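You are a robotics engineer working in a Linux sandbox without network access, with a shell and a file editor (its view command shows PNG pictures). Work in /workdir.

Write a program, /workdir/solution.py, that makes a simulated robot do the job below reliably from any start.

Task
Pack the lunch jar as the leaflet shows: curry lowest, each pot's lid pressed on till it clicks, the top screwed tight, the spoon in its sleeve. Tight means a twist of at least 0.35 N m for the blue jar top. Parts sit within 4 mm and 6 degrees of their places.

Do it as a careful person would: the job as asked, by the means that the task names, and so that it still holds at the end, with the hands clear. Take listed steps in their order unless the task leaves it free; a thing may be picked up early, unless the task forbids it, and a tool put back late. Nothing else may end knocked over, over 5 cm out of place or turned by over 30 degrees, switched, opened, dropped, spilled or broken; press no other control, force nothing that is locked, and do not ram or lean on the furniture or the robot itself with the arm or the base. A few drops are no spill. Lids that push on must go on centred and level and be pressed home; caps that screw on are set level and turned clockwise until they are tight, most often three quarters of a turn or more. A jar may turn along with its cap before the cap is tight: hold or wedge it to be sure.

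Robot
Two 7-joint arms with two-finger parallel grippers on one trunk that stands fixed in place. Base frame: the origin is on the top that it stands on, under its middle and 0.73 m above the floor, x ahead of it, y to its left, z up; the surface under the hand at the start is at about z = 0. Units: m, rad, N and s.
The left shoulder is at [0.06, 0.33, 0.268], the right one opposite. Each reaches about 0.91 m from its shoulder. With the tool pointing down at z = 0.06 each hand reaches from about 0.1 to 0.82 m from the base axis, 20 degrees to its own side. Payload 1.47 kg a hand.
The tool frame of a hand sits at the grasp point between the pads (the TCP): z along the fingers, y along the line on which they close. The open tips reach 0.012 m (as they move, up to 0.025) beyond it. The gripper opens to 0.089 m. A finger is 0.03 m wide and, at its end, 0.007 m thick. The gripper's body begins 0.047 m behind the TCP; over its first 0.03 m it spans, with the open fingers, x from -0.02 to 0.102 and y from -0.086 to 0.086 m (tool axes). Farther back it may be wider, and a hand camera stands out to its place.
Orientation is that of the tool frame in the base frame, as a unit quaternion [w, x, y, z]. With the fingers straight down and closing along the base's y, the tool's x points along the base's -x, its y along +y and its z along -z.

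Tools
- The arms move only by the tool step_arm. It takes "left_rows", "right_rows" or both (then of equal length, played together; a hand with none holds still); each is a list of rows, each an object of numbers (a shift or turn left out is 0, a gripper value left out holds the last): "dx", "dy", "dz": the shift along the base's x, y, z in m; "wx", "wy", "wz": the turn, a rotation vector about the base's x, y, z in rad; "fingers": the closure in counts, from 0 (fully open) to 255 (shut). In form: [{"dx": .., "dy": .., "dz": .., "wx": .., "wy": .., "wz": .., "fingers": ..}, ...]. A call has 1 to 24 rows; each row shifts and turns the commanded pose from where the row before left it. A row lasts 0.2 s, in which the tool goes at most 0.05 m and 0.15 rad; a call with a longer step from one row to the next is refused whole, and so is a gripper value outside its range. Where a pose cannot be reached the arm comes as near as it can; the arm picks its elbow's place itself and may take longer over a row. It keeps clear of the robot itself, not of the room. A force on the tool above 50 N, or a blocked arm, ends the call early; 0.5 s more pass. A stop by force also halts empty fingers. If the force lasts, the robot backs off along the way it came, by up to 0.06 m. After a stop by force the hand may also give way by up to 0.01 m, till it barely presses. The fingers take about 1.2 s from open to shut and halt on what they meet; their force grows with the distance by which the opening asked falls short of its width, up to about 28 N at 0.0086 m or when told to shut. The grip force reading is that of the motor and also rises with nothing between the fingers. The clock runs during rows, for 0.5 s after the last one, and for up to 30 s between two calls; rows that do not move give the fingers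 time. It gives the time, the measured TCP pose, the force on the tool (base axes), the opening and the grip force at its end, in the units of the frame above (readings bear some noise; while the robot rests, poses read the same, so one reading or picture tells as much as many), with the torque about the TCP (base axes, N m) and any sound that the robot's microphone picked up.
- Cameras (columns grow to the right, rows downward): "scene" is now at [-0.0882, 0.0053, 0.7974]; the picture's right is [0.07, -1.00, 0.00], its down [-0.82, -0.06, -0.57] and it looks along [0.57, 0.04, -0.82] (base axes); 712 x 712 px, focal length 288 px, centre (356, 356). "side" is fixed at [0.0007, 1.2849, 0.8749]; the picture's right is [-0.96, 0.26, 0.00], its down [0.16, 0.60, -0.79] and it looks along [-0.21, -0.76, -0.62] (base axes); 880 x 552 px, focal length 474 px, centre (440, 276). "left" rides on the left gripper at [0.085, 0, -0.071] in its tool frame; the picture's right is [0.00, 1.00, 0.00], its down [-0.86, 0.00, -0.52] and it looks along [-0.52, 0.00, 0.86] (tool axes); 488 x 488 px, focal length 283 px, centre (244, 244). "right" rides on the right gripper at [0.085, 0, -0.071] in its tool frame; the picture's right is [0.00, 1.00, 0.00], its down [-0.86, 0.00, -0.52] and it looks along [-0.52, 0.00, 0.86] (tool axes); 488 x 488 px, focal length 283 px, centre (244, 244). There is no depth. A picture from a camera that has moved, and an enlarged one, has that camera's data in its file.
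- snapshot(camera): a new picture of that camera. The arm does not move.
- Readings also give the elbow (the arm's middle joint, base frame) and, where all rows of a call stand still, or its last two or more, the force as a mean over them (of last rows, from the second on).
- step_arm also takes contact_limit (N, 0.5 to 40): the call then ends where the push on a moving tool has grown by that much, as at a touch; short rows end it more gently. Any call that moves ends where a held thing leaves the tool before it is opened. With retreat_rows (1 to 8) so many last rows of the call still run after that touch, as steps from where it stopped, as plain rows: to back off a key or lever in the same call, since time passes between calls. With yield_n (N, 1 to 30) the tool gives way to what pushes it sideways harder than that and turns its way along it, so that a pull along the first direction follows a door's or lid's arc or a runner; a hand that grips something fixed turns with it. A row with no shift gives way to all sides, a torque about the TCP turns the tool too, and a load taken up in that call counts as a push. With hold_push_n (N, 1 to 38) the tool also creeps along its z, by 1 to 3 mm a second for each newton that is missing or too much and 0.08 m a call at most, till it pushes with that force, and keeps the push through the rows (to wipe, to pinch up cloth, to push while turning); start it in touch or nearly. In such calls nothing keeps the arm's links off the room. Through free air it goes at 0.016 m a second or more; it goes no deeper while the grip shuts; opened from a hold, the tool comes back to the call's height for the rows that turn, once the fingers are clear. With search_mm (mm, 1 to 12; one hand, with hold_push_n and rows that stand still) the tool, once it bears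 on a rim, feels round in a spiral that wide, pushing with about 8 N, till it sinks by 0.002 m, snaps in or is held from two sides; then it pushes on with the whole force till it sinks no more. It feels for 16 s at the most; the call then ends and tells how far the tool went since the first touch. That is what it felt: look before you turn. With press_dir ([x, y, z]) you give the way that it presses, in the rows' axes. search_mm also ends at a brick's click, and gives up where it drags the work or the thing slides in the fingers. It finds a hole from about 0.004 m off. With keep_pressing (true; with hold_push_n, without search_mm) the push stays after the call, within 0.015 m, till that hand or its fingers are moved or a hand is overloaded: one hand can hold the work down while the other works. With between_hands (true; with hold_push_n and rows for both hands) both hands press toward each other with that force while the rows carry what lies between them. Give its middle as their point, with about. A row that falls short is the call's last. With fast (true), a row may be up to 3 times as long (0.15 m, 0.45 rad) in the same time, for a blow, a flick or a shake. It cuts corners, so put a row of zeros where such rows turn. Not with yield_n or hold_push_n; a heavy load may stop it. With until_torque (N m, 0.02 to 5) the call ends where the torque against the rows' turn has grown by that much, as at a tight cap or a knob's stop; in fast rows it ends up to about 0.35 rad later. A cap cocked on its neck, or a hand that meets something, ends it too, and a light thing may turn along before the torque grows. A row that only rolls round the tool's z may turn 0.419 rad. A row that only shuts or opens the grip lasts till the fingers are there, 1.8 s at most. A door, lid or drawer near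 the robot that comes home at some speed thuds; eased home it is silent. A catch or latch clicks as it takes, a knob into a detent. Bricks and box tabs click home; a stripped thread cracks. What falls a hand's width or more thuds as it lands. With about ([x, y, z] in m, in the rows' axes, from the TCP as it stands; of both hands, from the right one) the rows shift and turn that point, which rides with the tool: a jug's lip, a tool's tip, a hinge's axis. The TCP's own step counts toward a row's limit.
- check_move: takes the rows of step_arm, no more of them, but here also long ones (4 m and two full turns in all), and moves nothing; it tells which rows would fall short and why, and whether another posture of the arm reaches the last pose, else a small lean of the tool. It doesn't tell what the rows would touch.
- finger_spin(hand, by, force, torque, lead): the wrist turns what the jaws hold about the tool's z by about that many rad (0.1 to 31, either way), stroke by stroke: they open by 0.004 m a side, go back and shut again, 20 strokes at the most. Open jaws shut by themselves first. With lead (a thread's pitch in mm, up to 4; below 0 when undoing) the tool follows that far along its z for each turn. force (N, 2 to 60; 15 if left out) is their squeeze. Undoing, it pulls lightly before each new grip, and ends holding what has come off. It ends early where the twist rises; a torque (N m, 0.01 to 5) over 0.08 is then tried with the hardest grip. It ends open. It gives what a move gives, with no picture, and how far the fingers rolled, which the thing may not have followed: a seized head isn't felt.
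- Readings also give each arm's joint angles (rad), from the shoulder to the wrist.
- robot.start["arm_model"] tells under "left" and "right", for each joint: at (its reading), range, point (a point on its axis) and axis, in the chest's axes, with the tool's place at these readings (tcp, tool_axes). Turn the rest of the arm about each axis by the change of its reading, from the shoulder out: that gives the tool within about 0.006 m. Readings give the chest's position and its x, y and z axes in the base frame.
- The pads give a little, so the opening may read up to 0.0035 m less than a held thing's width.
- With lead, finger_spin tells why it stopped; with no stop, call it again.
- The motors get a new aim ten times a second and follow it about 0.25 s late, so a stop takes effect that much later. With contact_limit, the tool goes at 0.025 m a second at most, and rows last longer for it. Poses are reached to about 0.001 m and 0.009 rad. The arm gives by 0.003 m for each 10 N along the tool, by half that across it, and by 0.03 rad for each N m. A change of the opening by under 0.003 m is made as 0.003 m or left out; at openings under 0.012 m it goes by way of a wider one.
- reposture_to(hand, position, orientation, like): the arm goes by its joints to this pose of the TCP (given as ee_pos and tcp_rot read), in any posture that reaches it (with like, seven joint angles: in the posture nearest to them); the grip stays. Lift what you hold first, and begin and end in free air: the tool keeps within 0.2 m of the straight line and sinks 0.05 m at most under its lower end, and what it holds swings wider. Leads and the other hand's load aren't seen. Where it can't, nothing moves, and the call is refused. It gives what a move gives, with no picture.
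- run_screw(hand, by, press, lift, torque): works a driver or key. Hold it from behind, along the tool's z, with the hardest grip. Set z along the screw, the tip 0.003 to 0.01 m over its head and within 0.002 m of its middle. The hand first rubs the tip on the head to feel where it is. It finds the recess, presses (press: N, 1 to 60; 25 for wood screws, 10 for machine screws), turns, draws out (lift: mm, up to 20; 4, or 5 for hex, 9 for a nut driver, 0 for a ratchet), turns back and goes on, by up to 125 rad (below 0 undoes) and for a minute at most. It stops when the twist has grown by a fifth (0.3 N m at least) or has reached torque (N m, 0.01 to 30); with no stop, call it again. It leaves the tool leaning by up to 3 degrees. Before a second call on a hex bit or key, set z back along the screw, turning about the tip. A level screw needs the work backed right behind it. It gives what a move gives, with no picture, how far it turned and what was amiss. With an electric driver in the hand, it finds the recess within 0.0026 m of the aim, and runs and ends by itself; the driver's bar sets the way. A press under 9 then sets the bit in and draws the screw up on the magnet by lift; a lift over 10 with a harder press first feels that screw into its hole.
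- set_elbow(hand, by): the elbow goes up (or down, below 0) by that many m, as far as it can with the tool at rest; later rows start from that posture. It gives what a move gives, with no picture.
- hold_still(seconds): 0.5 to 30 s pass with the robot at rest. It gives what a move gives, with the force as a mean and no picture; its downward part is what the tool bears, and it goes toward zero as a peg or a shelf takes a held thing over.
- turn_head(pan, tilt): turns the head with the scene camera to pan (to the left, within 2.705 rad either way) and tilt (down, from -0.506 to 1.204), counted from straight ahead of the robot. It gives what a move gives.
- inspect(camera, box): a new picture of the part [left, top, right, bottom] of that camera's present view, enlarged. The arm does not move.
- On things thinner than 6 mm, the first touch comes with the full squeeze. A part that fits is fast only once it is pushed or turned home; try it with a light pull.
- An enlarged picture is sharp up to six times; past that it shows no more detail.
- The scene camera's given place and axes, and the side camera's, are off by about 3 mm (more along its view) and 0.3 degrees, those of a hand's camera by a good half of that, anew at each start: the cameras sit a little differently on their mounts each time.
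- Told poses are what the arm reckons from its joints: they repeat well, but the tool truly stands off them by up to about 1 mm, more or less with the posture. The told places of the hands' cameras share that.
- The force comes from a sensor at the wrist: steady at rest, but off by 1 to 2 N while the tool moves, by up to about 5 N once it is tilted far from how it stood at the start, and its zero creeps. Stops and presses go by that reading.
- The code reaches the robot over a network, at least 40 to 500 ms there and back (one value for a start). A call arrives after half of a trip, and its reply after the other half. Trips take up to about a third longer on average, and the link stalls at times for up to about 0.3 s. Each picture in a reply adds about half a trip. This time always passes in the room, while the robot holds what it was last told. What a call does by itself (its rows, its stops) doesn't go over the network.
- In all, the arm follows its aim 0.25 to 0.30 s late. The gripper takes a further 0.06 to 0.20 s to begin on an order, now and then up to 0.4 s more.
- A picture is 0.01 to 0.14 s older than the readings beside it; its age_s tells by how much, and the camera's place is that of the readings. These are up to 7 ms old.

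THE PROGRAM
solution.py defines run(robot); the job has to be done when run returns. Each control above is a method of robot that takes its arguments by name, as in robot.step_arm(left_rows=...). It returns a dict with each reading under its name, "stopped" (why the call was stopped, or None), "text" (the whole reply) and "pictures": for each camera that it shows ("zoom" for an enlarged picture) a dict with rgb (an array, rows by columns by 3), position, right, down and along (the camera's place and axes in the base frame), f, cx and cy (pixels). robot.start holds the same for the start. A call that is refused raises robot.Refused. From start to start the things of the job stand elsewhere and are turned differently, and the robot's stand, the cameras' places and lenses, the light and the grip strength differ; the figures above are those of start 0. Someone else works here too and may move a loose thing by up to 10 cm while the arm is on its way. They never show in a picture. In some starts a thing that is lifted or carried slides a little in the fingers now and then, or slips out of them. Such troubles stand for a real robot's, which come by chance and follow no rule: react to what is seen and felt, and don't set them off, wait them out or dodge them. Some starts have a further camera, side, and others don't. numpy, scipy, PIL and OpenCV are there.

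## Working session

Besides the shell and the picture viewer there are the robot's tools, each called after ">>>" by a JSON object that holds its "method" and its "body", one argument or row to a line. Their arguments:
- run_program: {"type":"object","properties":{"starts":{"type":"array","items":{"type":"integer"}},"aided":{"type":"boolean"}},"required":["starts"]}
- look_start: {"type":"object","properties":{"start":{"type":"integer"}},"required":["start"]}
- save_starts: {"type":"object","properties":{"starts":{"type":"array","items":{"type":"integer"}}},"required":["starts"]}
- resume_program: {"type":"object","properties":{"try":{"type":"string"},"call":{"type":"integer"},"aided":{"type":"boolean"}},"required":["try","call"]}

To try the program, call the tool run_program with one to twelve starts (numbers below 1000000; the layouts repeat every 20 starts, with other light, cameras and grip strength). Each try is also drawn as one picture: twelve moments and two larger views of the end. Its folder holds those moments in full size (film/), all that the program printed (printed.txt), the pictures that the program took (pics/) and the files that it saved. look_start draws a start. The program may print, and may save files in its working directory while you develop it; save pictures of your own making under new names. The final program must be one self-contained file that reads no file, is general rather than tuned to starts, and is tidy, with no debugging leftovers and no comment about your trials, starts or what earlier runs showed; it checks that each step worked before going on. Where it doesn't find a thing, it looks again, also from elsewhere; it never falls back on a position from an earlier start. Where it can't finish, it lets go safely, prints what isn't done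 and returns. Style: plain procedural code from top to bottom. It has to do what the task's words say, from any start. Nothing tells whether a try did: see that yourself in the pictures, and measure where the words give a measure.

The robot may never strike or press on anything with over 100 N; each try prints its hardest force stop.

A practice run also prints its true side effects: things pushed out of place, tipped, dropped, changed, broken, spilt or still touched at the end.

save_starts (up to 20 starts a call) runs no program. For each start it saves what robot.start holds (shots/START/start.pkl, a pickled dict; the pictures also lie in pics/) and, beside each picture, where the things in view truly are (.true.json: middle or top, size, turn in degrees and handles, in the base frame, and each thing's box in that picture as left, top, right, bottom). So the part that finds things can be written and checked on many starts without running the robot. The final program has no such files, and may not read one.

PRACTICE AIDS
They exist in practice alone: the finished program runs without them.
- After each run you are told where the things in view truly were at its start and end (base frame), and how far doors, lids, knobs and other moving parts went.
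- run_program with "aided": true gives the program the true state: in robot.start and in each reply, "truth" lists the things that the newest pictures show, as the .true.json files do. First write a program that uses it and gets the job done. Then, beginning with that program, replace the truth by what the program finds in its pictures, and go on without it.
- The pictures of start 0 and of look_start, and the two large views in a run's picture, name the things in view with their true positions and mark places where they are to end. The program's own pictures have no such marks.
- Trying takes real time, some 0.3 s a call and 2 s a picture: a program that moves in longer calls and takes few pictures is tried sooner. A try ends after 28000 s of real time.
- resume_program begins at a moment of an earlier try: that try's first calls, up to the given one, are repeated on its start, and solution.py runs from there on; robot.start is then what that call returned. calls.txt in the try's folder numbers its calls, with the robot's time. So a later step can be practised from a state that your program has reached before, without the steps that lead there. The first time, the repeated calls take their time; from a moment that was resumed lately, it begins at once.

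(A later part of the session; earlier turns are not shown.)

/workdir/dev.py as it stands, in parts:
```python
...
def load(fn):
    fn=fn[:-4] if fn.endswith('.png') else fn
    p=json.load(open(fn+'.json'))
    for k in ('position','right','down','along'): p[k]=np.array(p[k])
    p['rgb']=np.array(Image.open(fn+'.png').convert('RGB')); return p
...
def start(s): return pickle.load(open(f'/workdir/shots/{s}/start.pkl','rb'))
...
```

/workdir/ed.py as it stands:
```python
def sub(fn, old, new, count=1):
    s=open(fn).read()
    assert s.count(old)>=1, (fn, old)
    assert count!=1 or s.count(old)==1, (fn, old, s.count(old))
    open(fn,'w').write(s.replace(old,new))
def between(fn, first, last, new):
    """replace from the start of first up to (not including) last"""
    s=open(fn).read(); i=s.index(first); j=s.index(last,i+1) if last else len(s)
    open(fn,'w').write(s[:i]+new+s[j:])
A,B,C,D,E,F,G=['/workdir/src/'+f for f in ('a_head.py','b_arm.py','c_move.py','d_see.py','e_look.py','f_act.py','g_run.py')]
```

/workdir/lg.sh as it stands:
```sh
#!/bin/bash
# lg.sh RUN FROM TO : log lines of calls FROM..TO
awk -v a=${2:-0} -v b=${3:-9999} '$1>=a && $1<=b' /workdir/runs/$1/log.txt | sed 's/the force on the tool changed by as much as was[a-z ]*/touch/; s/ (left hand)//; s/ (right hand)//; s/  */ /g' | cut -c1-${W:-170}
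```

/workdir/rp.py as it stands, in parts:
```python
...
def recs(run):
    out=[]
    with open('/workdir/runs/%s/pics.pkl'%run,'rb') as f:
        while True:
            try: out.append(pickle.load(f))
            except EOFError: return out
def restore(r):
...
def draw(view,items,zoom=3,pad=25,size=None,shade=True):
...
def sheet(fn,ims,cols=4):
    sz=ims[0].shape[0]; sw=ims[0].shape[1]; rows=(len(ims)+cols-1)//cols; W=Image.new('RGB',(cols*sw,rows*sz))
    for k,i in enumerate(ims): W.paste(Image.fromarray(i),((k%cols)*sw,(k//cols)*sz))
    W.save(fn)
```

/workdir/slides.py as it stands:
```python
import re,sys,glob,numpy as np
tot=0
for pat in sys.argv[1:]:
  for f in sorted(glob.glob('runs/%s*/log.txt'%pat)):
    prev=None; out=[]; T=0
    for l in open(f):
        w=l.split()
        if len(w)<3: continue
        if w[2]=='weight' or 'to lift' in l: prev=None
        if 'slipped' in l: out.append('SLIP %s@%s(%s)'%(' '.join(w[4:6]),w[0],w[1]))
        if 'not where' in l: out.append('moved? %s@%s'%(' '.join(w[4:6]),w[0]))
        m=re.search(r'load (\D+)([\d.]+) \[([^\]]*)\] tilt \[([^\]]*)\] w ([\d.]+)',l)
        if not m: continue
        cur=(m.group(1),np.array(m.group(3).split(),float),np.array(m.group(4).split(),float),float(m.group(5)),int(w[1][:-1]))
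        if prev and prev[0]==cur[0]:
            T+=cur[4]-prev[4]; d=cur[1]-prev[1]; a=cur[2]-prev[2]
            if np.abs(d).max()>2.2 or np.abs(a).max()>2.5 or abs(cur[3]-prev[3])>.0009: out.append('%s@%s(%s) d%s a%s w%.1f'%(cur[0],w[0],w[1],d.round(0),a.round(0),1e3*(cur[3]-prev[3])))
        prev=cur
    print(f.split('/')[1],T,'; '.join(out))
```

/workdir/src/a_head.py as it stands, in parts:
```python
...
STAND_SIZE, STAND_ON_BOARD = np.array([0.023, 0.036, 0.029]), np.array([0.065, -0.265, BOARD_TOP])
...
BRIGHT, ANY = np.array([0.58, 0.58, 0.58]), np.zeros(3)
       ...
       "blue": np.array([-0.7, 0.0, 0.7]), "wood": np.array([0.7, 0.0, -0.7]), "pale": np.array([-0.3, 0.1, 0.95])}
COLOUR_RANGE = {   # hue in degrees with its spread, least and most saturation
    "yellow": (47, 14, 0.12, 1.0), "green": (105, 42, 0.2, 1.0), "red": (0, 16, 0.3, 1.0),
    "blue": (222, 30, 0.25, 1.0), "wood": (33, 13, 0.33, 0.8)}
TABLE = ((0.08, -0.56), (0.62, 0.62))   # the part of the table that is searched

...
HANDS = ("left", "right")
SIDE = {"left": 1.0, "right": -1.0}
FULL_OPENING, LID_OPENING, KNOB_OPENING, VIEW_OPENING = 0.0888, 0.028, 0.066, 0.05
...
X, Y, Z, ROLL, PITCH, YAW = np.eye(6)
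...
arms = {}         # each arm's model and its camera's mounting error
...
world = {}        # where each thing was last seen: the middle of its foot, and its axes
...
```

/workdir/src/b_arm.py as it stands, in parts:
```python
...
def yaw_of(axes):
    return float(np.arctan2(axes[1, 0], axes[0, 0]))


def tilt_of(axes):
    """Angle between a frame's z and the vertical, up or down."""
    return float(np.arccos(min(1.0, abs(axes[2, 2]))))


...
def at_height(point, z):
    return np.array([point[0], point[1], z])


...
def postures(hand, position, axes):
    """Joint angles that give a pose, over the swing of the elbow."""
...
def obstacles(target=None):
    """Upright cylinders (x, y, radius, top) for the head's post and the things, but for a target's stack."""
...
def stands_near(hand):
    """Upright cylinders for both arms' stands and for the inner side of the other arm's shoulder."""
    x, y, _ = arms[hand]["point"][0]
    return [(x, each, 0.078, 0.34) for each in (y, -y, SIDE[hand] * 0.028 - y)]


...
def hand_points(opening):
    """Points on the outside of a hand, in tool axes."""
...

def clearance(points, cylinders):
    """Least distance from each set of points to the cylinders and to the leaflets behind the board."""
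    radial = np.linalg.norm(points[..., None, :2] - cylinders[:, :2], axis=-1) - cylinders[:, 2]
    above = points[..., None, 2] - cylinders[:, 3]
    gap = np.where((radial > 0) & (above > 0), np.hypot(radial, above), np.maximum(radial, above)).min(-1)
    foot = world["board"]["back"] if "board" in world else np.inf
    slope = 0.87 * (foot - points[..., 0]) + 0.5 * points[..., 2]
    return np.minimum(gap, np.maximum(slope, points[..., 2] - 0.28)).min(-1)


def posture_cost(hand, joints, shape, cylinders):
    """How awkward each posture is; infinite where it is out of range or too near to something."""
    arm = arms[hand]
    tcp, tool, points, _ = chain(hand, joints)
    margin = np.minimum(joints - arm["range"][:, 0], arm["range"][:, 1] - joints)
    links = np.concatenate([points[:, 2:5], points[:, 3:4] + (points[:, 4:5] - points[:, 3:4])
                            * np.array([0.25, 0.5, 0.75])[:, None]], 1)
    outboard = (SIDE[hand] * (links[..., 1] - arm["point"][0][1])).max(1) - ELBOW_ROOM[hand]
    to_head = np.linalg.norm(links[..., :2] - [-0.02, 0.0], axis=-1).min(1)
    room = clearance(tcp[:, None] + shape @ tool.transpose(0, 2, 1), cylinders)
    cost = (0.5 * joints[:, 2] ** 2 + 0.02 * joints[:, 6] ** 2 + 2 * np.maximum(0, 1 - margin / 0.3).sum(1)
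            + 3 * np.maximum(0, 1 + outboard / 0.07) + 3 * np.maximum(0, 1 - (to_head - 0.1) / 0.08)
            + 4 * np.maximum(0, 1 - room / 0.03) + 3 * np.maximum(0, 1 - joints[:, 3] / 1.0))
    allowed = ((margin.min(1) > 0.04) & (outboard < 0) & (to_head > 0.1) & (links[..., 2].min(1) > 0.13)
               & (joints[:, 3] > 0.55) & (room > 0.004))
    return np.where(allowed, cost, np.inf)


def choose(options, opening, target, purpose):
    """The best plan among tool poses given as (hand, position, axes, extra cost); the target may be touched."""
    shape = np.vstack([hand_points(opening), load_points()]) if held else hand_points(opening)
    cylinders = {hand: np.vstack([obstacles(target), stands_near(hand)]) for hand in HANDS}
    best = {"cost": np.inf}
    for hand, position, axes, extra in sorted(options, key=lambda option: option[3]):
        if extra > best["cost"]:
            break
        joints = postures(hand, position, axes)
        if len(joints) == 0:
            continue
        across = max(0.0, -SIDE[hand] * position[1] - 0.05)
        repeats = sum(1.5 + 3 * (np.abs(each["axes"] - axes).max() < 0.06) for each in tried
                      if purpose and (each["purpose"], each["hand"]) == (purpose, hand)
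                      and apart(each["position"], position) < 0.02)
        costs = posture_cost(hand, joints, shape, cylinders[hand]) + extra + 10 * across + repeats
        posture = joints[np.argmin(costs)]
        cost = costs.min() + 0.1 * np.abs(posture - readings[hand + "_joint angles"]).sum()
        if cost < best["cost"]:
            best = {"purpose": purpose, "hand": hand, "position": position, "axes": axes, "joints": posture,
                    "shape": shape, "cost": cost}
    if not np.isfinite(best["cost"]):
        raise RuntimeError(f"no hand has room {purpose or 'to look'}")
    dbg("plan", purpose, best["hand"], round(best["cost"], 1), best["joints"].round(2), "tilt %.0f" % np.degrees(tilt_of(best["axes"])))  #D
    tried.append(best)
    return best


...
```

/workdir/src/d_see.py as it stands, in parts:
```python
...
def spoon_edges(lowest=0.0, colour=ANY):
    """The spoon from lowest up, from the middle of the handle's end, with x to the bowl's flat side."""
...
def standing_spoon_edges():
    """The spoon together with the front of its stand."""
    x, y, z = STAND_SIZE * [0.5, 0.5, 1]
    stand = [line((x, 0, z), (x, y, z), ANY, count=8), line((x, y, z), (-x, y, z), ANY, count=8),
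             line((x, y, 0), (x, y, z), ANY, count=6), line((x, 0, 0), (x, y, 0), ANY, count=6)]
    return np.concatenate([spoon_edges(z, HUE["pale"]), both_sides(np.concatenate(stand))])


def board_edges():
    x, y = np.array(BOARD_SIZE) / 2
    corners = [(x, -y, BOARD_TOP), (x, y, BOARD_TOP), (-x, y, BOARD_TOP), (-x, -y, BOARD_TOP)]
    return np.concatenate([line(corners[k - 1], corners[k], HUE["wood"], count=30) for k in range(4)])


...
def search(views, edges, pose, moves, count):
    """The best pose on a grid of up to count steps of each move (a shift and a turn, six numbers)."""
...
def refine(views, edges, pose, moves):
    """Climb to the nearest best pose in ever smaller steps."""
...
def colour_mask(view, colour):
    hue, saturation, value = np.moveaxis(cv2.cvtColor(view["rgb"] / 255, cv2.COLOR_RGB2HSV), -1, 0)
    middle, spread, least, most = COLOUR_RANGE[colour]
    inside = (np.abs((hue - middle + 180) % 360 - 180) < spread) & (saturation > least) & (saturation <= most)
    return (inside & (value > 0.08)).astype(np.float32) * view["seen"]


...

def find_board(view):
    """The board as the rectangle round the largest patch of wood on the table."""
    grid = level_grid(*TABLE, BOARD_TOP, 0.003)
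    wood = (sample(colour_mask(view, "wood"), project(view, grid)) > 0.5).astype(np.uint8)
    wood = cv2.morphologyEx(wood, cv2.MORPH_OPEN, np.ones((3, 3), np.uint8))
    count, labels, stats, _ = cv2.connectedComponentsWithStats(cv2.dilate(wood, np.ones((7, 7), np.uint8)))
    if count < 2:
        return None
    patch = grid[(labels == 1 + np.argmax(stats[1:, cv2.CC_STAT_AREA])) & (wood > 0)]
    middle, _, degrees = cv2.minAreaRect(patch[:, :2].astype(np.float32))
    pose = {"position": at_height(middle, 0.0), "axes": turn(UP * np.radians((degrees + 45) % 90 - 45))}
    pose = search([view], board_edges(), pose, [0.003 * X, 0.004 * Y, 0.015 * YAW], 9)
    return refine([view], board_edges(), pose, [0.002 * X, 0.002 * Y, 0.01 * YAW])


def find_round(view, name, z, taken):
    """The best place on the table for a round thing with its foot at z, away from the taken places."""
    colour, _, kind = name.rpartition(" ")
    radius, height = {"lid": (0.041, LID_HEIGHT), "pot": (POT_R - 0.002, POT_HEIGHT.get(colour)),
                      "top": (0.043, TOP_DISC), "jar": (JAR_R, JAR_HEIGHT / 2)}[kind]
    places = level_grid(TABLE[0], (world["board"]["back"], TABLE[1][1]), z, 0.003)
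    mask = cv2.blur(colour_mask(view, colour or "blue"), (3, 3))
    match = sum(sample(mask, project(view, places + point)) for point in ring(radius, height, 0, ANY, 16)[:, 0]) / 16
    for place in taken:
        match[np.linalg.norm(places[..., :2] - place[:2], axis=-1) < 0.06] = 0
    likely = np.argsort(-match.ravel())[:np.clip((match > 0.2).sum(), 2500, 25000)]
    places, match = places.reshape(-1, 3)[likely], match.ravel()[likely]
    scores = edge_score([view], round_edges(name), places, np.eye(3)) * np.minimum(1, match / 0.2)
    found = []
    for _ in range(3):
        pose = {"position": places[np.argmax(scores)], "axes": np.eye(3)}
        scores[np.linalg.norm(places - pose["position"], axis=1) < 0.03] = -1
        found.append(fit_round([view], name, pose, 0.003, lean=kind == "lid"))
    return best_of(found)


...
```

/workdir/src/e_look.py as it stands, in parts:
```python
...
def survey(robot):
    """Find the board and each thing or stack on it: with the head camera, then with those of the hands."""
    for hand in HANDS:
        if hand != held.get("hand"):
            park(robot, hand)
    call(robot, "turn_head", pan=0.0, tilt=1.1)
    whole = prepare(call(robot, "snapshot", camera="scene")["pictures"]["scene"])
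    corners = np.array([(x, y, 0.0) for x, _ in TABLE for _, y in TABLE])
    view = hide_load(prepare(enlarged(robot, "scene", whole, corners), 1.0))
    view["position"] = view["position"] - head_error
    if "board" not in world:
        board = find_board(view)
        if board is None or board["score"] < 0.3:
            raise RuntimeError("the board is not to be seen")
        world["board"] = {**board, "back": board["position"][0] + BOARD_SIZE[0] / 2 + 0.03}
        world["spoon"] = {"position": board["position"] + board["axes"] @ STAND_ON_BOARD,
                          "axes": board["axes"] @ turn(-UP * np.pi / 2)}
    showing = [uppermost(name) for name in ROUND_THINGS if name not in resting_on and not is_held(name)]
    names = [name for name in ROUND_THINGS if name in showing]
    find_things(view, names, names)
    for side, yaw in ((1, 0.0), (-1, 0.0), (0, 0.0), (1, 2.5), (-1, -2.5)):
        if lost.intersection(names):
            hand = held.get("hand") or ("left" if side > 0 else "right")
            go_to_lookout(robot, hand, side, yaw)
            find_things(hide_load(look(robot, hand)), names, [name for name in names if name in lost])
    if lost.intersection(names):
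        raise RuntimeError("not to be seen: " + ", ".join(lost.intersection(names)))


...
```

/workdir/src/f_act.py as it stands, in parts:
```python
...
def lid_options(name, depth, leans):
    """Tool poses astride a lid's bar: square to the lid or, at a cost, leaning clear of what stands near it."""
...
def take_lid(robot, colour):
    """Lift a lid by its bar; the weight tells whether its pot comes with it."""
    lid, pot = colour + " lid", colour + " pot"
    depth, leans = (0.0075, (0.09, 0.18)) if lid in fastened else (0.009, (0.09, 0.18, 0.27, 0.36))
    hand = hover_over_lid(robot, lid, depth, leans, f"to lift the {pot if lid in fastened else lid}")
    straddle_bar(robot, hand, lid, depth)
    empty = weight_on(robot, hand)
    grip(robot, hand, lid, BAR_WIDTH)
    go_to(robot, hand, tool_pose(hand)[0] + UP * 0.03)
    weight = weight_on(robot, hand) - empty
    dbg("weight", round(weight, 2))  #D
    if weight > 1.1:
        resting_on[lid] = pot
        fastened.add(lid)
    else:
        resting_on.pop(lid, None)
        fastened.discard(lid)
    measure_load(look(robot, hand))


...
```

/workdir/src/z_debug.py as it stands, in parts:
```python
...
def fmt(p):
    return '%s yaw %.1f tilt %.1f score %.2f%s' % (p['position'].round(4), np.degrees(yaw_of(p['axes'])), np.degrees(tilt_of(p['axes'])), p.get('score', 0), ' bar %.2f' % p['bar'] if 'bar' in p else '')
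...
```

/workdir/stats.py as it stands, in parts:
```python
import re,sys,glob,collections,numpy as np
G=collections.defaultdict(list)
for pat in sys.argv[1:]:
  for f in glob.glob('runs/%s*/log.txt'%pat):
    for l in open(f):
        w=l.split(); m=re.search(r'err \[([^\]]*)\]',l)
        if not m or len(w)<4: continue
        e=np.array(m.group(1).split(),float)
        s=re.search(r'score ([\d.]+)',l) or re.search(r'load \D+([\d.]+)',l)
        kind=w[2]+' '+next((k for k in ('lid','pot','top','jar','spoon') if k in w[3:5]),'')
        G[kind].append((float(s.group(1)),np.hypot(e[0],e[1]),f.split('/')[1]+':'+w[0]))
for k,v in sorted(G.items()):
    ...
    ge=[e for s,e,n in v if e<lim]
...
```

```bash
cd /workdir && python stats.py 038; python slides.py 038; grep -E " spoon \[|pinch|sheathed0" runs/038_*/log.txt | cut -c1-130 | sed 's/runs.038_//; s/.log.txt//' | grep -v sheathed0 | awk '{print}' | head -30; W=170 ./lg.sh 038_start146 0 14; W=170 ./lg.sh 038_start150 125 160
```

```text
038_start140 67 moved? green lid@83
038_start141 76 
038_start142 74 moved? yellow lid@31
038_start143 74 green lid @95(151s) d[0. 0. 3.] a[0. 0.] w0.0
038_start144 66 
038_start145 82 
038_start146 81 yellow lid @41(63s) d[1. 1. 4.] a[ 0. -2.] w0.0; moved? green lid@84
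038_start147 69 
038_start148 68 
038_start149 75 
038_start150 64 
038_start151 61 
start140:263 437s spoon [ 0.3657 -0.2646  0.012 ] yaw -90.1 tilt 0.0 score 0.37 | err [0.7 0.4 0. ] true yaw -90 
start140:279 472s pinch 0.0037 [0.1, 0.5, -0.2] [ 0.2623 -0.0588  0.1688]
start141:249 454s spoon [ 0.3651 -0.3148  0.012 ] yaw -89.9 tilt 0.0 score 0.27 | err [ 0.1  0.2 -0. ] true yaw -
start141:269 490s spoon [ 0.3651 -0.315   0.012 ] yaw -89.9 tilt 0.0 score 0.33 | err [ 0.1  0.  -0. ] true yaw -
start141:284 529s pinch 0.0046 [0.4, 0.2, 0.1] [ 0.2859 -0.0763  0.1679]
start142:265 445s spoon [ 0.4162 -0.2145  0.012 ] yaw -90.0 tilt 0.0 score 0.36 | err [1.2 1.5 0. ] true yaw -90 
start142:281 484s pinch 0.0036 [0.4, 0.3, 0.0] [ 0.3127 -0.0092  0.1695]
start143:253 410s spoon [ 0.414  -0.2159  0.012 ] yaw -89.5 tilt 0.0 score 0.42 | err [0.  0.1 0. ] true yaw -90 
start143:268 438s pinch 0.0044 [-0.5, -0.2, 0.6] [ 0.31  -0.01   0.168]
start144:254 423s spoon [ 0.3652 -0.2151  0.012 ] yaw -90.0 tilt 0.0 score 0.44 | err [ 0.2 -0.1  0. ] true yaw -
start144:269 451s pinch 0.0039 [0.0, 0.0, 0.1] [ 0.2627 -0.009   0.1687]
start145:250 444s spoon [ 0.4157 -0.3151  0.012 ] yaw -89.9 tilt 0.0 score 0.35 | err [ 0.7 -0.1  0. ] true yaw -
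start145:265 478s pinch 0.0043 [0.4, -0.1, 0.3] [ 0.315  -0.1093  0.1682]
start146:260 473s spoon [ 0.4086 -0.3253  0.012 ] yaw -90.1 tilt 0.0 score 0.55 | err [-0.4  0.7  0. ] true yaw -
start146:275 528s pinch 0.0052 [0.4, 0.3, 0.0] [ 0.3064 -0.1223  0.166 ]
start147:244 402s spoon [ 0.4158 -0.3153  0.012 ] yaw -89.9 tilt 0.0 score 0.37 | err [ 0.8 -0.3  0. ] true yaw -
start147:259 430s pinch 0.0046 [-0.4, -0.1, -0.1] [ 0.3208 -0.1103  0.1676]
start148:249 420s spoon [ 0.4152 -0.2649  0.012 ] yaw -90.2 tilt 0.0 score 0.59 | err [0.2 0.1 0. ] true yaw -90 
start148:264 455s pinch 0.0044 [0.2, 0.1, 0.0] [ 0.3172 -0.0572  0.1681]
start149:252 457s spoon [ 0.365  -0.1644  0.012 ] yaw -90.5 tilt 0.0 score 0.45 | err [0.  1.6 0. ] true yaw -90 
start149:268 495s pinch 0.0039 [-0.2, 0.1, -0.3] [0.2653 0.0397 0.1686]
start150:258 418s spoon [ 0.4185 -0.2966  0.012 ] yaw -89.3 tilt 0.0 score 0.38 | err [0.5 0.4 0. ] true yaw -89 
start150:274 464s pinch 0.0042 [-0.4, 1.0, -0.6] [ 0.3419 -0.1032  0.1683]
start151:246 396s spoon [ 0.416  -0.2058  0.012 ] yaw -90.5 tilt 0.0 score 0.43 | err [-0.   1.2 -0. ] true yaw -
start151:261 425s pinch 0.0037 [-0.5, -0.2, -0.2] [0.3901 0.0736 0.1686]
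5 6s TROUBLE the board is not to be seen
8 8s TROUBLE the board is not to be seen
11 10s found top [ 0.4454 -0.117 0.012 ] yaw 0.0 tilt 0.0 score 0.92 | err [-7.6 5. -0.5] true yaw -87 tilt 0
11 10s found jar [ 0.3069 -0.0574 0.012 ] yaw 0.0 tilt 0.0 score 0.62 | err [-5.2 2.6 0. ] true yaw -91 tilt 0
11 10s found green lid [0.4031 0.2314 0.012 ] yaw 86.9 tilt 1.5 score 0.96 | err [-9.7 1.4 -0. ] true yaw 87 tilt 0
11 10s found red lid [ 0.3209 -0.3618 0.012 ] yaw 6.9 tilt 1.9 score 1.00 | err [-5. 7. -0.] true yaw -173 tilt 0
11 10s found yellow lid [0.2394 0.1829 0.012 ] yaw 22.5 tilt 1.4 score 1.04 | err [-7.8 -0. -0. ] true yaw -158 tilt 0
11 10s found green pot [0.4349 0.1072 0.012 ] yaw 0.0 tilt 0.0 score 0.54 | err [-10.1 2.2 0. ] true yaw -15 tilt 0
11 10s found red pot [ 0.2745 -0.1996 0.012 ] yaw 0.0 tilt 0.0 score 0.74 | err [-5.5 5.4 0. ] true yaw -91 tilt 0
11 10s found yellow pot [0.2754 0.0674 0.012 ] yaw 0.0 tilt 0.0 score 0.69 | err [-7.6 2.4 0. ] true yaw -91 tilt 0
11 10s plan None right 0.4 [ 0.84 -0.33 0. 2.41 -0. 1.06 -1.78] tilt 0
126 195s TROUBLE no hand has room to lift the red lid
132 201s found top [ 0.4177 -0.1771 0.012 ] yaw 0.0 tilt 0.0 score 1.09 | err [ 0.7 -1.1 -0.5] true yaw -89 tilt 0
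132 201s found jar [ 0.3418 -0.0416 0.012 ] yaw 0.0 tilt 0.0 score 0.84 | err [-0.9 -0.6 0. ] true yaw -87 tilt 0
132 201s found red lid [ 0.2172 -0.2997 0.012 ] yaw 60.7 tilt 20.4 score 0.95 | err [-1.2 1.1 1.6] true yaw -121 tilt 15
132 201s found red pot [ 0.285 -0.178 0.012] yaw 0.0 tilt 0.0 score 0.83 | err [-2. 0. 0.] true yaw -89 tilt 0
132 201s TROUBLE no hand has room to lift the red lid
135 204s found top [ 0.4177 -0.1771 0.012 ] yaw 0.0 tilt 0.0 score 1.09 | err [ 0.7 -1.1 -0.5] true yaw -89 tilt 0
135 204s found jar [ 0.3418 -0.0416 0.012 ] yaw 0.0 tilt 0.0 score 0.83 | err [-0.9 -0.6 0. ] true yaw -87 tilt 0
135 204s found red lid [ 0.2163 -0.3 0.012 ] yaw 59.4 tilt 17.8 score 0.94 | err [-1.9 0.9 1.7] true yaw -121 tilt 15
135 204s found red pot [ 0.285 -0.178 0.012] yaw 0.0 tilt 0.0 score 0.83 | err [-2. 0. 0.] true yaw -89 tilt 0
135 204s plan to lift the red lid left 22.4 [ 1.16 0.77 0.2 1.49 -0.11 0.83 -0.73] tilt 5
138 211s measure red lid [ 0.2172 -0.3022 0.0109] yaw 59.6 tilt 16.7 score 0.95 moved [ 1. -2.2 -1.1] | err [-0.8 -1.2 0.6] true yaw -121 tilt 15
140 214s measure red lid [ 0.2167 -0.3021 0.0109] yaw 58.8 tilt 15.7 score 0.81 moved [-0.6 0.1 0. ] | err [-1.2 -1. 0.6] true yaw -121 tilt 15
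145 222s weight 0.6
146 222s load red lid 0.77 [-3.9 -2.7 37.1] tilt [13.7 12.8] w 0.0144 | err [-0.2 -0.2 -0.8] true yaw -121 tilt 15
146 222s plan to place the red lid left 1.7 [ 1.1 0.75 0. 1.42 0.13 1.29 -2.06] tilt 19
149 227s load red lid 0.90 [-4.2 -3.6 36.4] tilt [13.1 12.3] w 0.0144 | err [-0.5 -0.7 -0.5] true yaw -179 tilt 1
149 227s measure red pot [ 0.287 -0.1791 0.012 ] yaw 0.0 tilt 0.0 score 0.80 moved [ 2. -1.2 0. ] | err [ 0. -1.1 0. ] true yaw -89 tilt 0
152 231s load red lid 0.94 [-4.4 -3.2 37. ] tilt [14.3 11.4] w 0.0144 | err [ 0.1 -1. -0.7] true yaw 180 tilt 0
152 231s measure red pot [ 0.2865 -0.1792 0.012 ] yaw 0.0 tilt 0.0 score 0.35 moved [-0.5 -0.1 0. ] | err [-0.5 -1.2 0. ] true yaw -89 tilt 0
154 233s load red lid 0.95 [-4.8 -3.2 36.8] tilt [14.2 11.5] w 0.0144 | err [-0.5 -1.3 -0.8] true yaw -179 tilt 2
154 233s measure red pot [ 0.2867 -0.1782 0.012 ] yaw 0.0 tilt 0.0 score 0.29 moved [0.3 1. 0. ] | err [-0.3 -0.2 0. ] true yaw -89 tilt 0
155 238s step_arm ['stopped in row 17: touch'] [0.292, -0.1823, 0.0659] [-0.3, -0.3, 0.5] 0.0144
155 238s lid short 0.0012
158 242s plan to press the red lid right 1.6 [ 0.59 -0.31 0. 2.93 0.01 0.52 0.58] tilt 0Traceback (most recent call last):
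  File "/workdir/stats.py", line 11, in <module>
    G[kind].append((float(s.group(1)),np.hypot(e[0],e[1]),f.split('/')[1]+':'+w[0]))
                          ^^^^^^^
AttributeError: 'NoneType' object has no attribute 'group'
```

```bash
cd /workdir && sed -i 's/^    *G\[kind\].append/    if s: G[kind].append/' stats.py && python stats.py 038; cat > t1.py <<'EOF'
import rp
from rp import *
R=recs('038_start146')
ims=[]
for r in R[:7]:
    if r['camera']=='scene' and r['pic']['f']>330:
        v=restore(r); b=find_board(v); print(r['n'],fmt(b), r['pic']['rgb'].shape)
        m=colour_mask(v,'wood')
        if not ims:
            ims=[draw(v,[(board_edges(),b)],size=600)]
            v2=dict(v); v2['rgb']=v['rgb']*(0.4+0.6*m[...,None]); ims.append(draw(v2,[(board_edges(),b)],size=600))
sheet('tmp1.png',ims,2)
EOF
python t1.py
```

```text
sheathed       n= 12 err rms 1.4 max 1.9 low: 0.60@038_start146:281 0.72@038_start150:281 | wrong high: 
5 [ 0.2515 -0.0588  0.    ] yaw -1.6 tilt 0.0 score 0.26 (712, 712, 3)
8 [ 0.251  -0.0588  0.    ] yaw -1.6 tilt 0.0 score 0.26 (712, 712, 3)
11 [ 0.3386 -0.0596  0.    ] yaw -0.1 tilt 0.0 score 0.53 (712, 712, 3)
```

View /workdir/tmp1.png

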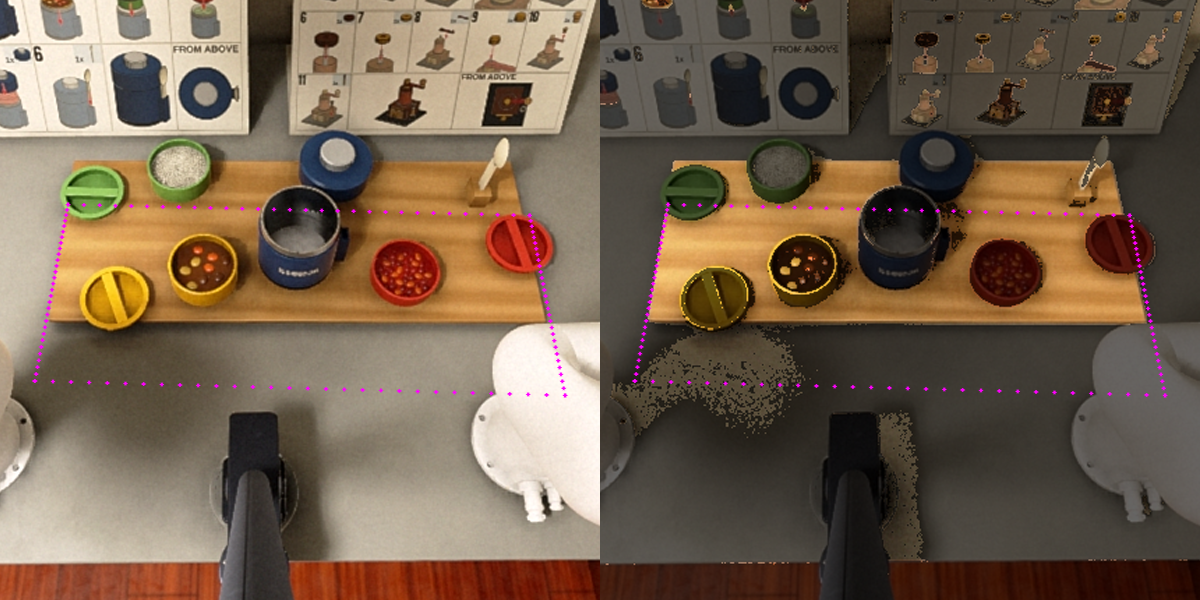

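```bash
cd /workdir && python - <<'EOF'
from ed import *
between(D,'def find_board','def find_round','''def find_board(view):
    """The board's place on the table: from its long edges first, then from its ends."""
    pose = {"position": at_height(np.mean(TABLE, 0), 0.0), "axes": np.eye(3)}
    pose = search([view], board_edges(), pose, [0.003 * X, 0.005 * YAW], 45)
    pose = search([view], board_edges(), pose, [0.002 * Y], 120)
    return refine([view], board_edges(), pose, [0.002 * X, 0.002 * Y, 0.01 * YAW])


''')
sub(E,'''        if board is None or board["score"] < 0.3:''','''        if board["score"] < 0.3:''')
sub(A,''',
    "blue": (222, 30, 0.25, 1.0), "wood": (33, 13, 0.33, 0.8)}''',''', "blue": (222, 30, 0.25, 1.0)}''')
sub(A,'''COLOUR_RANGE = {   # hue in degrees with its spread, least and most saturation
    "yellow": (47, 14, 0.12, 1.0), "green": (105, 42, 0.2, 1.0), "red": (0, 16, 0.3, 1.0), "blue": (222, 30, 0.25, 1.0)}''',
'''COLOUR_RANGE = {   # hue in degrees with its spread, and the least saturation
    "yellow": (47, 14, 0.12), "green": (105, 42, 0.2), "red": (0, 16, 0.3), "blue": (222, 30, 0.25)}''')
sub(D,'''    middle, spread, least, most = COLOUR_RANGE[colour]
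    inside = (np.abs((hue - middle + 180) % 360 - 180) < spread) & (saturation > least) & (saturation <= most)
    return (inside & (value > 0.08)).astype(np.float32) * view["seen"]''','''    middle, spread, least = COLOUR_RANGE[colour]
    inside = (np.abs((hue - middle + 180) % 360 - 180) < spread) & (saturation > least) & (value > 0.08)
    return inside.astype(np.float32) * view["seen"]''')
EOF
cat > t1.py <<'EOF'
import rp
from rp import *
import os
out=[]
for d in sorted(glob.glob('runs/*/pics.pkl')):
    run=d.split('/')[1]
    with open(d,'rb') as f:
        for k in range(2):
            try: r=pickle.load(f)
            except EOFError: r=None; break
    if not r or r.get('camera')!='scene' or r['pic']['f']<330 or r['n']>8: continue
    v=restore(r); t0=time.time(); b=find_board(v); t=[t for t in r['readings'].get('truth') or [] if t['name']=='beech board']
    e=(b['position']-t[0]['centre'])[:2]*1000 if t else np.zeros(2)
    out.append((b['score'],run,e.round(0),round(np.degrees(yaw_of(b['axes']))-(t[0]['yaw']+90 if t else 0),1),round(time.time()-t0,2)))
out.sort(key=lambda o:o[0]); print(len(out))
for o in out[:5]: print(o)
print(max(out,key=lambda o:np.abs(o[2]).max()), max(out,key=lambda o:abs(o[3])))
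EOF
python t1.py
```

```text
47
(0.45509391801080895, '029_start101', array([0., 0.]), np.float64(0.1), 0.19)
(0.4619191423957294, '038_start141', array([0., 0.]), np.float64(0.1), 0.19)
(0.4916306676152487, '034_start119', array([0., 0.]), np.float64(-0.1), 0.19)
(0.49461200155390933, '024_start112', array([0., 0.]), np.float64(-0.0), 0.18)
(0.49461200155390933, '026_start112', array([0., 0.]), np.float64(-0.0), 0.2)
(0.45509391801080895, '029_start101', array([0., 0.]), np.float64(0.1), 0.19) (0.5787943079988558, '029_start115', array([0., 0.]), np.float64(1.3), 0.19)
```

```bash
cd /workdir && python - <<'EOF'
import rp
from rp import *
import os
def true_board(s):
    st=pickle.load(open('shots/%d/start.pkl'%(s%20),'rb'))
    for f in glob.glob('shots/%d/pics/*scene*.true.json'%(s%20)):
        j=json.load(open(f)); j=j if isinstance(j,list) else j.get('things',j)
        for t in j:
            if t['name']=='beech board': return t
out=[]
for d in sorted(glob.glob('runs/*/pics.pkl')):
    run=d.split('/')[1]
    with open(d,'rb') as f:
        for k in range(2):
            try: r=pickle.load(f)
            except EOFError: r=None; break
    if not r or r.get('camera')!='scene' or r['pic']['f']<330 or r['n']>8: continue
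    v=restore(r); b=find_board(v); t=true_board(int(run.split('start')[1]))
    c=np.array(t.get('centre') or t.get('middle'))
    out.append((round(b['score'],2),run,((b['position']-c)[:2]*1000).round(0),round(float(np.degrees(yaw_of(b['axes']))-t['yaw']-90),1)))
print(sorted(out,key=lambda o:-np.abs(o[2]).max())[:4]); print(sorted(out,key=lambda o:-abs(o[3]))[:3])
EOF
```

```text
[(0.65, '038_start151', array([-13.,  -7.]), -0.5), (0.77, '029_start113', array([-9.,  5.]), 0.0), (0.52, '038_start146', array([-9.,  0.]), 1.0), (0.63, '021_start102', array([-8., -2.]), 0.1)]
[(0.52, '038_start146', array([-9.,  0.]), 1.0), (0.8, '029_start111', array([ 2., -3.]), -0.9), (0.58, '029_start115', array([-2., -2.]), -0.7)]
```

```bash
cd /workdir && cat > t2.py <<'EOF'
import rp
from rp import *
rp.dbg=lambda *a:None
R=recs('038_start150')
r=[r for r in R if r['n']==135][0]; restore(r)
world['red lid']={'position':np.array([0.2172,-0.2997,0.012]),'axes':[x for x in R if x['n']==138][0]['world']['red lid']['axes']}
lid=world['red lid']; print(fmt(lid), lid['axes'][:,2])
ops=lid_options('red lid',0.009,(0.09,0.18,0.27,0.36))
shape=hand_points(LID_OPENING)
for hand,p,a,extra in sorted(ops,key=lambda o:o[3]):
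    J=postures(hand,p,a)
    if not len(J): 
        continue
    cyl=np.vstack([obstacles('red lid'),stands_near(hand)])
    c=posture_cost(hand,J,shape,cyl)
    arm=arms[hand]; margin=np.minimum(J-arm['range'][:,0],arm['range'][:,1]-J)
    room=clearance((p+shape@a.T)[None],cyl)[0]
    if room>-0.01: print(hand,'extra %.1f'%extra,'yaw %.0f tilt %.0f'%(np.degrees(yaw_of(a)),np.degrees(tilt_of(a))),(-a[:2,2]).round(2),'room %.3f'%room,'n',len(J),'margin %.2f'%margin.min(1).max(),'cost %.1f'%c.min())
EOF
python t2.py | head -50
```

```text
[ 0.2172 -0.2997  0.012 ] yaw 59.4 tilt 17.8 score 0.00 [-0.3062 -0.0106  0.9519]
right extra 6.8 yaw 55 tilt 16 [-0.17  0.21] room 0.005 n 15 margin -0.18 cost inf
left extra 9.2 yaw 54 tilt 18 [-0.13  0.29] room -0.002 n 15 margin 1.16 cost inf
right extra 9.2 yaw 54 tilt 18 [-0.13  0.29] room 0.011 n 15 margin -0.05 cost inf
left extra 10.7 yaw 59 tilt 9 [-0.08 -0.14] room -0.003 n 15 margin 0.92 cost inf
right extra 10.7 yaw 59 tilt 9 [-0.08 -0.14] room -0.003 n 15 margin -0.22 cost inf
left extra 10.7 yaw -121 tilt 9 [-0.08 -0.14] room -0.003 n 15 margin 1.11 cost inf
right extra 10.7 yaw -121 tilt 9 [-0.08 -0.14] room -0.003 n 15 margin -0.22 cost inf
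left extra 12.2 yaw 59 tilt 4 [-0.05  0.06] room -0.000 n 15 margin 1.08 cost inf
right extra 12.2 yaw 59 tilt 4 [-0.05  0.06] room 0.006 n 15 margin -0.12 cost inf
left extra 12.2 yaw -121 tilt 4 [-0.05  0.06] room -0.000 n 15 margin 1.30 cost inf
right extra 12.2 yaw -121 tilt 4 [-0.05  0.06] room 0.006 n 15 margin -0.12 cost inf
left extra 14.0 yaw 59 tilt 11 [-0.   -0.19] room 0.004 n 15 margin 0.88 cost 3.8
right extra 14.0 yaw 59 tilt 11 [-0.   -0.19] room 0.004 n 15 margin -0.08 cost inf
left extra 14.0 yaw -121 tilt 11 [-0.   -0.19] room 0.004 n 15 margin 1.01 cost 3.7
right extra 14.0 yaw -121 tilt 11 [-0.   -0.19] room 0.004 n 15 margin -0.08 cost inf
left extra 16.2 yaw 59 tilt 5 [0.04 0.08] room 0.006 n 15 margin 1.11 cost 3.3
right extra 16.2 yaw 59 tilt 5 [0.04 0.08] room 0.012 n 15 margin 0.00 cost inf
left extra 16.2 yaw -121 tilt 5 [0.04 0.08] room 0.006 n 15 margin 1.30 cost 3.2
right extra 16.2 yaw -121 tilt 5 [0.04 0.08] room 0.012 n 15 margin -0.01 cost inf
```

```bash
cd /workdir && python - <<'EOF'
from ed import *
sub(B,'''    room = clearance(tcp[:, None] + shape @ tool.transpose(0, 2, 1), cylinders)
''','''    outside = tcp[:, None] + shape @ tool.transpose(0, 2, 1)
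    room, to_stands = clearance(outside, cylinders), clearance(outside, stands_near(hand))
''')
sub(B,'''            + 4 * np.maximum(0, 1 - room / 0.03) + 3 * np.maximum(0, 1 - joints[:, 3] / 1.0))''',
'''            + 4 * np.maximum(0, 1 - np.minimum(room, to_stands) / 0.03) + 3000 * np.maximum(0, 0.004 - to_stands)
            + 3 * np.maximum(0, 1 - joints[:, 3]))''')
sub(B,'''(room > 0.004))''','''(room > 0.004) & (to_stands > -0.01))''')
sub(B,'''    cylinders = {hand: np.vstack([obstacles(target), stands_near(hand)]) for hand in HANDS}
    best = {"cost": np.inf}
''','''    cylinders, best = obstacles(target), {"cost": np.inf}
''')
sub(B,'cylinders[hand])','cylinders)')
sub(B,'''    return [(x, each, 0.078, 0.34) for each in (y, -y, SIDE[hand] * 0.028 - y)]''','''    return np.array([(x, each, 0.078, 0.34) for each in (y, -y, SIDE[hand] * 0.028 - y)])''')
sub(F,'(0.09, 0.18, 0.27, 0.36)','(0.09, 0.18, 0.27, 0.36, 0.45)')
EOF
cat > t3.py <<'EOF'
import rp
from rp import *
rp.dbg=lambda *a:None
import re
ims=[]
for d in sorted(glob.glob('runs/03[48]_*/log.txt'))+['runs/029_start110/log.txt']:
    run=d.split('/')[1]
    ns=[int(l.split()[0]) for l in open(d) if l.split()[2:3]==['spoon'] and '[' in l.split()[3]]
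    for r in recs(run):
        if r['n'] in ns:
            v=restore(r); g=world['spoon']
            if run.startswith('029'): g={'position':np.array([0.418,-0.297,0.012]),'axes':g['axes']}
            E=standing_spoon_edges(); n=len(spoon_edges())
            p=refine([v],E,search([v],E,g,[0.001*X,0.001*Y],15),[0.001*X,0.001*Y])
            sc=lambda e,p=p: refine([v],e,p,[0.001*X,0.001*Y,0.005*ROLL,0.005*PITCH])['score']
            z=STAND_SIZE[2]
            print(run,r['n'],'all %.2f stand %.2f spoon pale %.2f any %.2f bright %.2f'%(p['score'],sc(E[n:]),sc(E[:n]),sc(spoon_edges(z,ANY)),sc(spoon_edges(z,BRIGHT))))
            if run in('038_start141','034_start118','029_start110','038_start148') and len(ims)<8: ims.append(draw(v,[(E,p)],size=300,shade=False))
sheet('tmp1.png',ims,4)
EOF
python t3.py
```

```text
034_start105 251 all 0.36 stand 0.37 spoon pale 0.41 any 0.33 bright 0.26
034_start106 249 all 0.39 stand 0.36 spoon pale 0.41 any 0.32 bright 0.26
034_start107 243 all 0.36 stand 0.36 spoon pale 0.40 any 0.32 bright 0.26
034_start108 242 all 0.63 stand 0.35 spoon pale 0.85 any 0.43 bright 0.81
034_start116 246 all 0.42 stand 0.39 spoon pale 0.49 any 0.30 bright 0.35
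034_start117 249 all 0.41 stand 0.39 spoon pale 0.47 any 0.31 bright 0.36
034_start118 259 all 0.34 stand 0.35 spoon pale 0.37 any 0.34 bright 0.22
034_start119 242 all 0.61 stand 0.38 spoon pale 0.81 any 0.38 bright 0.78
038_start140 263 all 0.37 stand 0.36 spoon pale 0.41 any 0.30 bright 0.26
038_start141 249 all 0.27 stand 0.27 spoon pale 0.29 any 0.29 bright 0.11
038_start141 269 all 0.33 stand 0.26 spoon pale 0.39 any 0.26 bright 0.22
038_start142 265 all 0.36 stand 0.34 spoon pale 0.40 any 0.28 bright 0.25
038_start143 253 all 0.42 stand 0.39 spoon pale 0.49 any 0.34 bright 0.33
038_start144 254 all 0.44 stand 0.38 spoon pale 0.48 any 0.30 bright 0.34
038_start145 250 all 0.35 stand 0.37 spoon pale 0.37 any 0.33 bright 0.22
038_start146 260 all 0.55 stand 0.37 spoon pale 0.72 any 0.36 bright 0.63
038_start147 244 all 0.37 stand 0.38 spoon pale 0.48 any 0.34 bright 0.32
038_start148 249 all 0.59 stand 0.33 spoon pale 0.78 any 0.40 bright 0.76
038_start149 252 all 0.45 stand 0.38 spoon pale 0.51 any 0.32 bright 0.31
038_start150 258 all 0.38 stand 0.36 spoon pale 0.41 any 0.29 bright 0.26
038_start151 246 all 0.43 stand 0.34 spoon pale 0.50 any 0.31 bright 0.31
029_start110 276 all 0.41 stand 0.31 spoon pale 0.48 any 0.25 bright 0.34
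029_start110 278 all 0.38 stand 0.31 spoon pale 0.49 any 0.27 bright 0.30
029_start110 327 all 0.00 stand 0.00 spoon pale 0.00 any 0.00 bright 0.00
029_start110 338 all 0.00 stand 0.00 spoon pale 0.00 any 0.00 bright 0.00
029_start110 350 all 0.00 stand 0.00 spoon pale 0.00 any 0.00 bright 0.00
```

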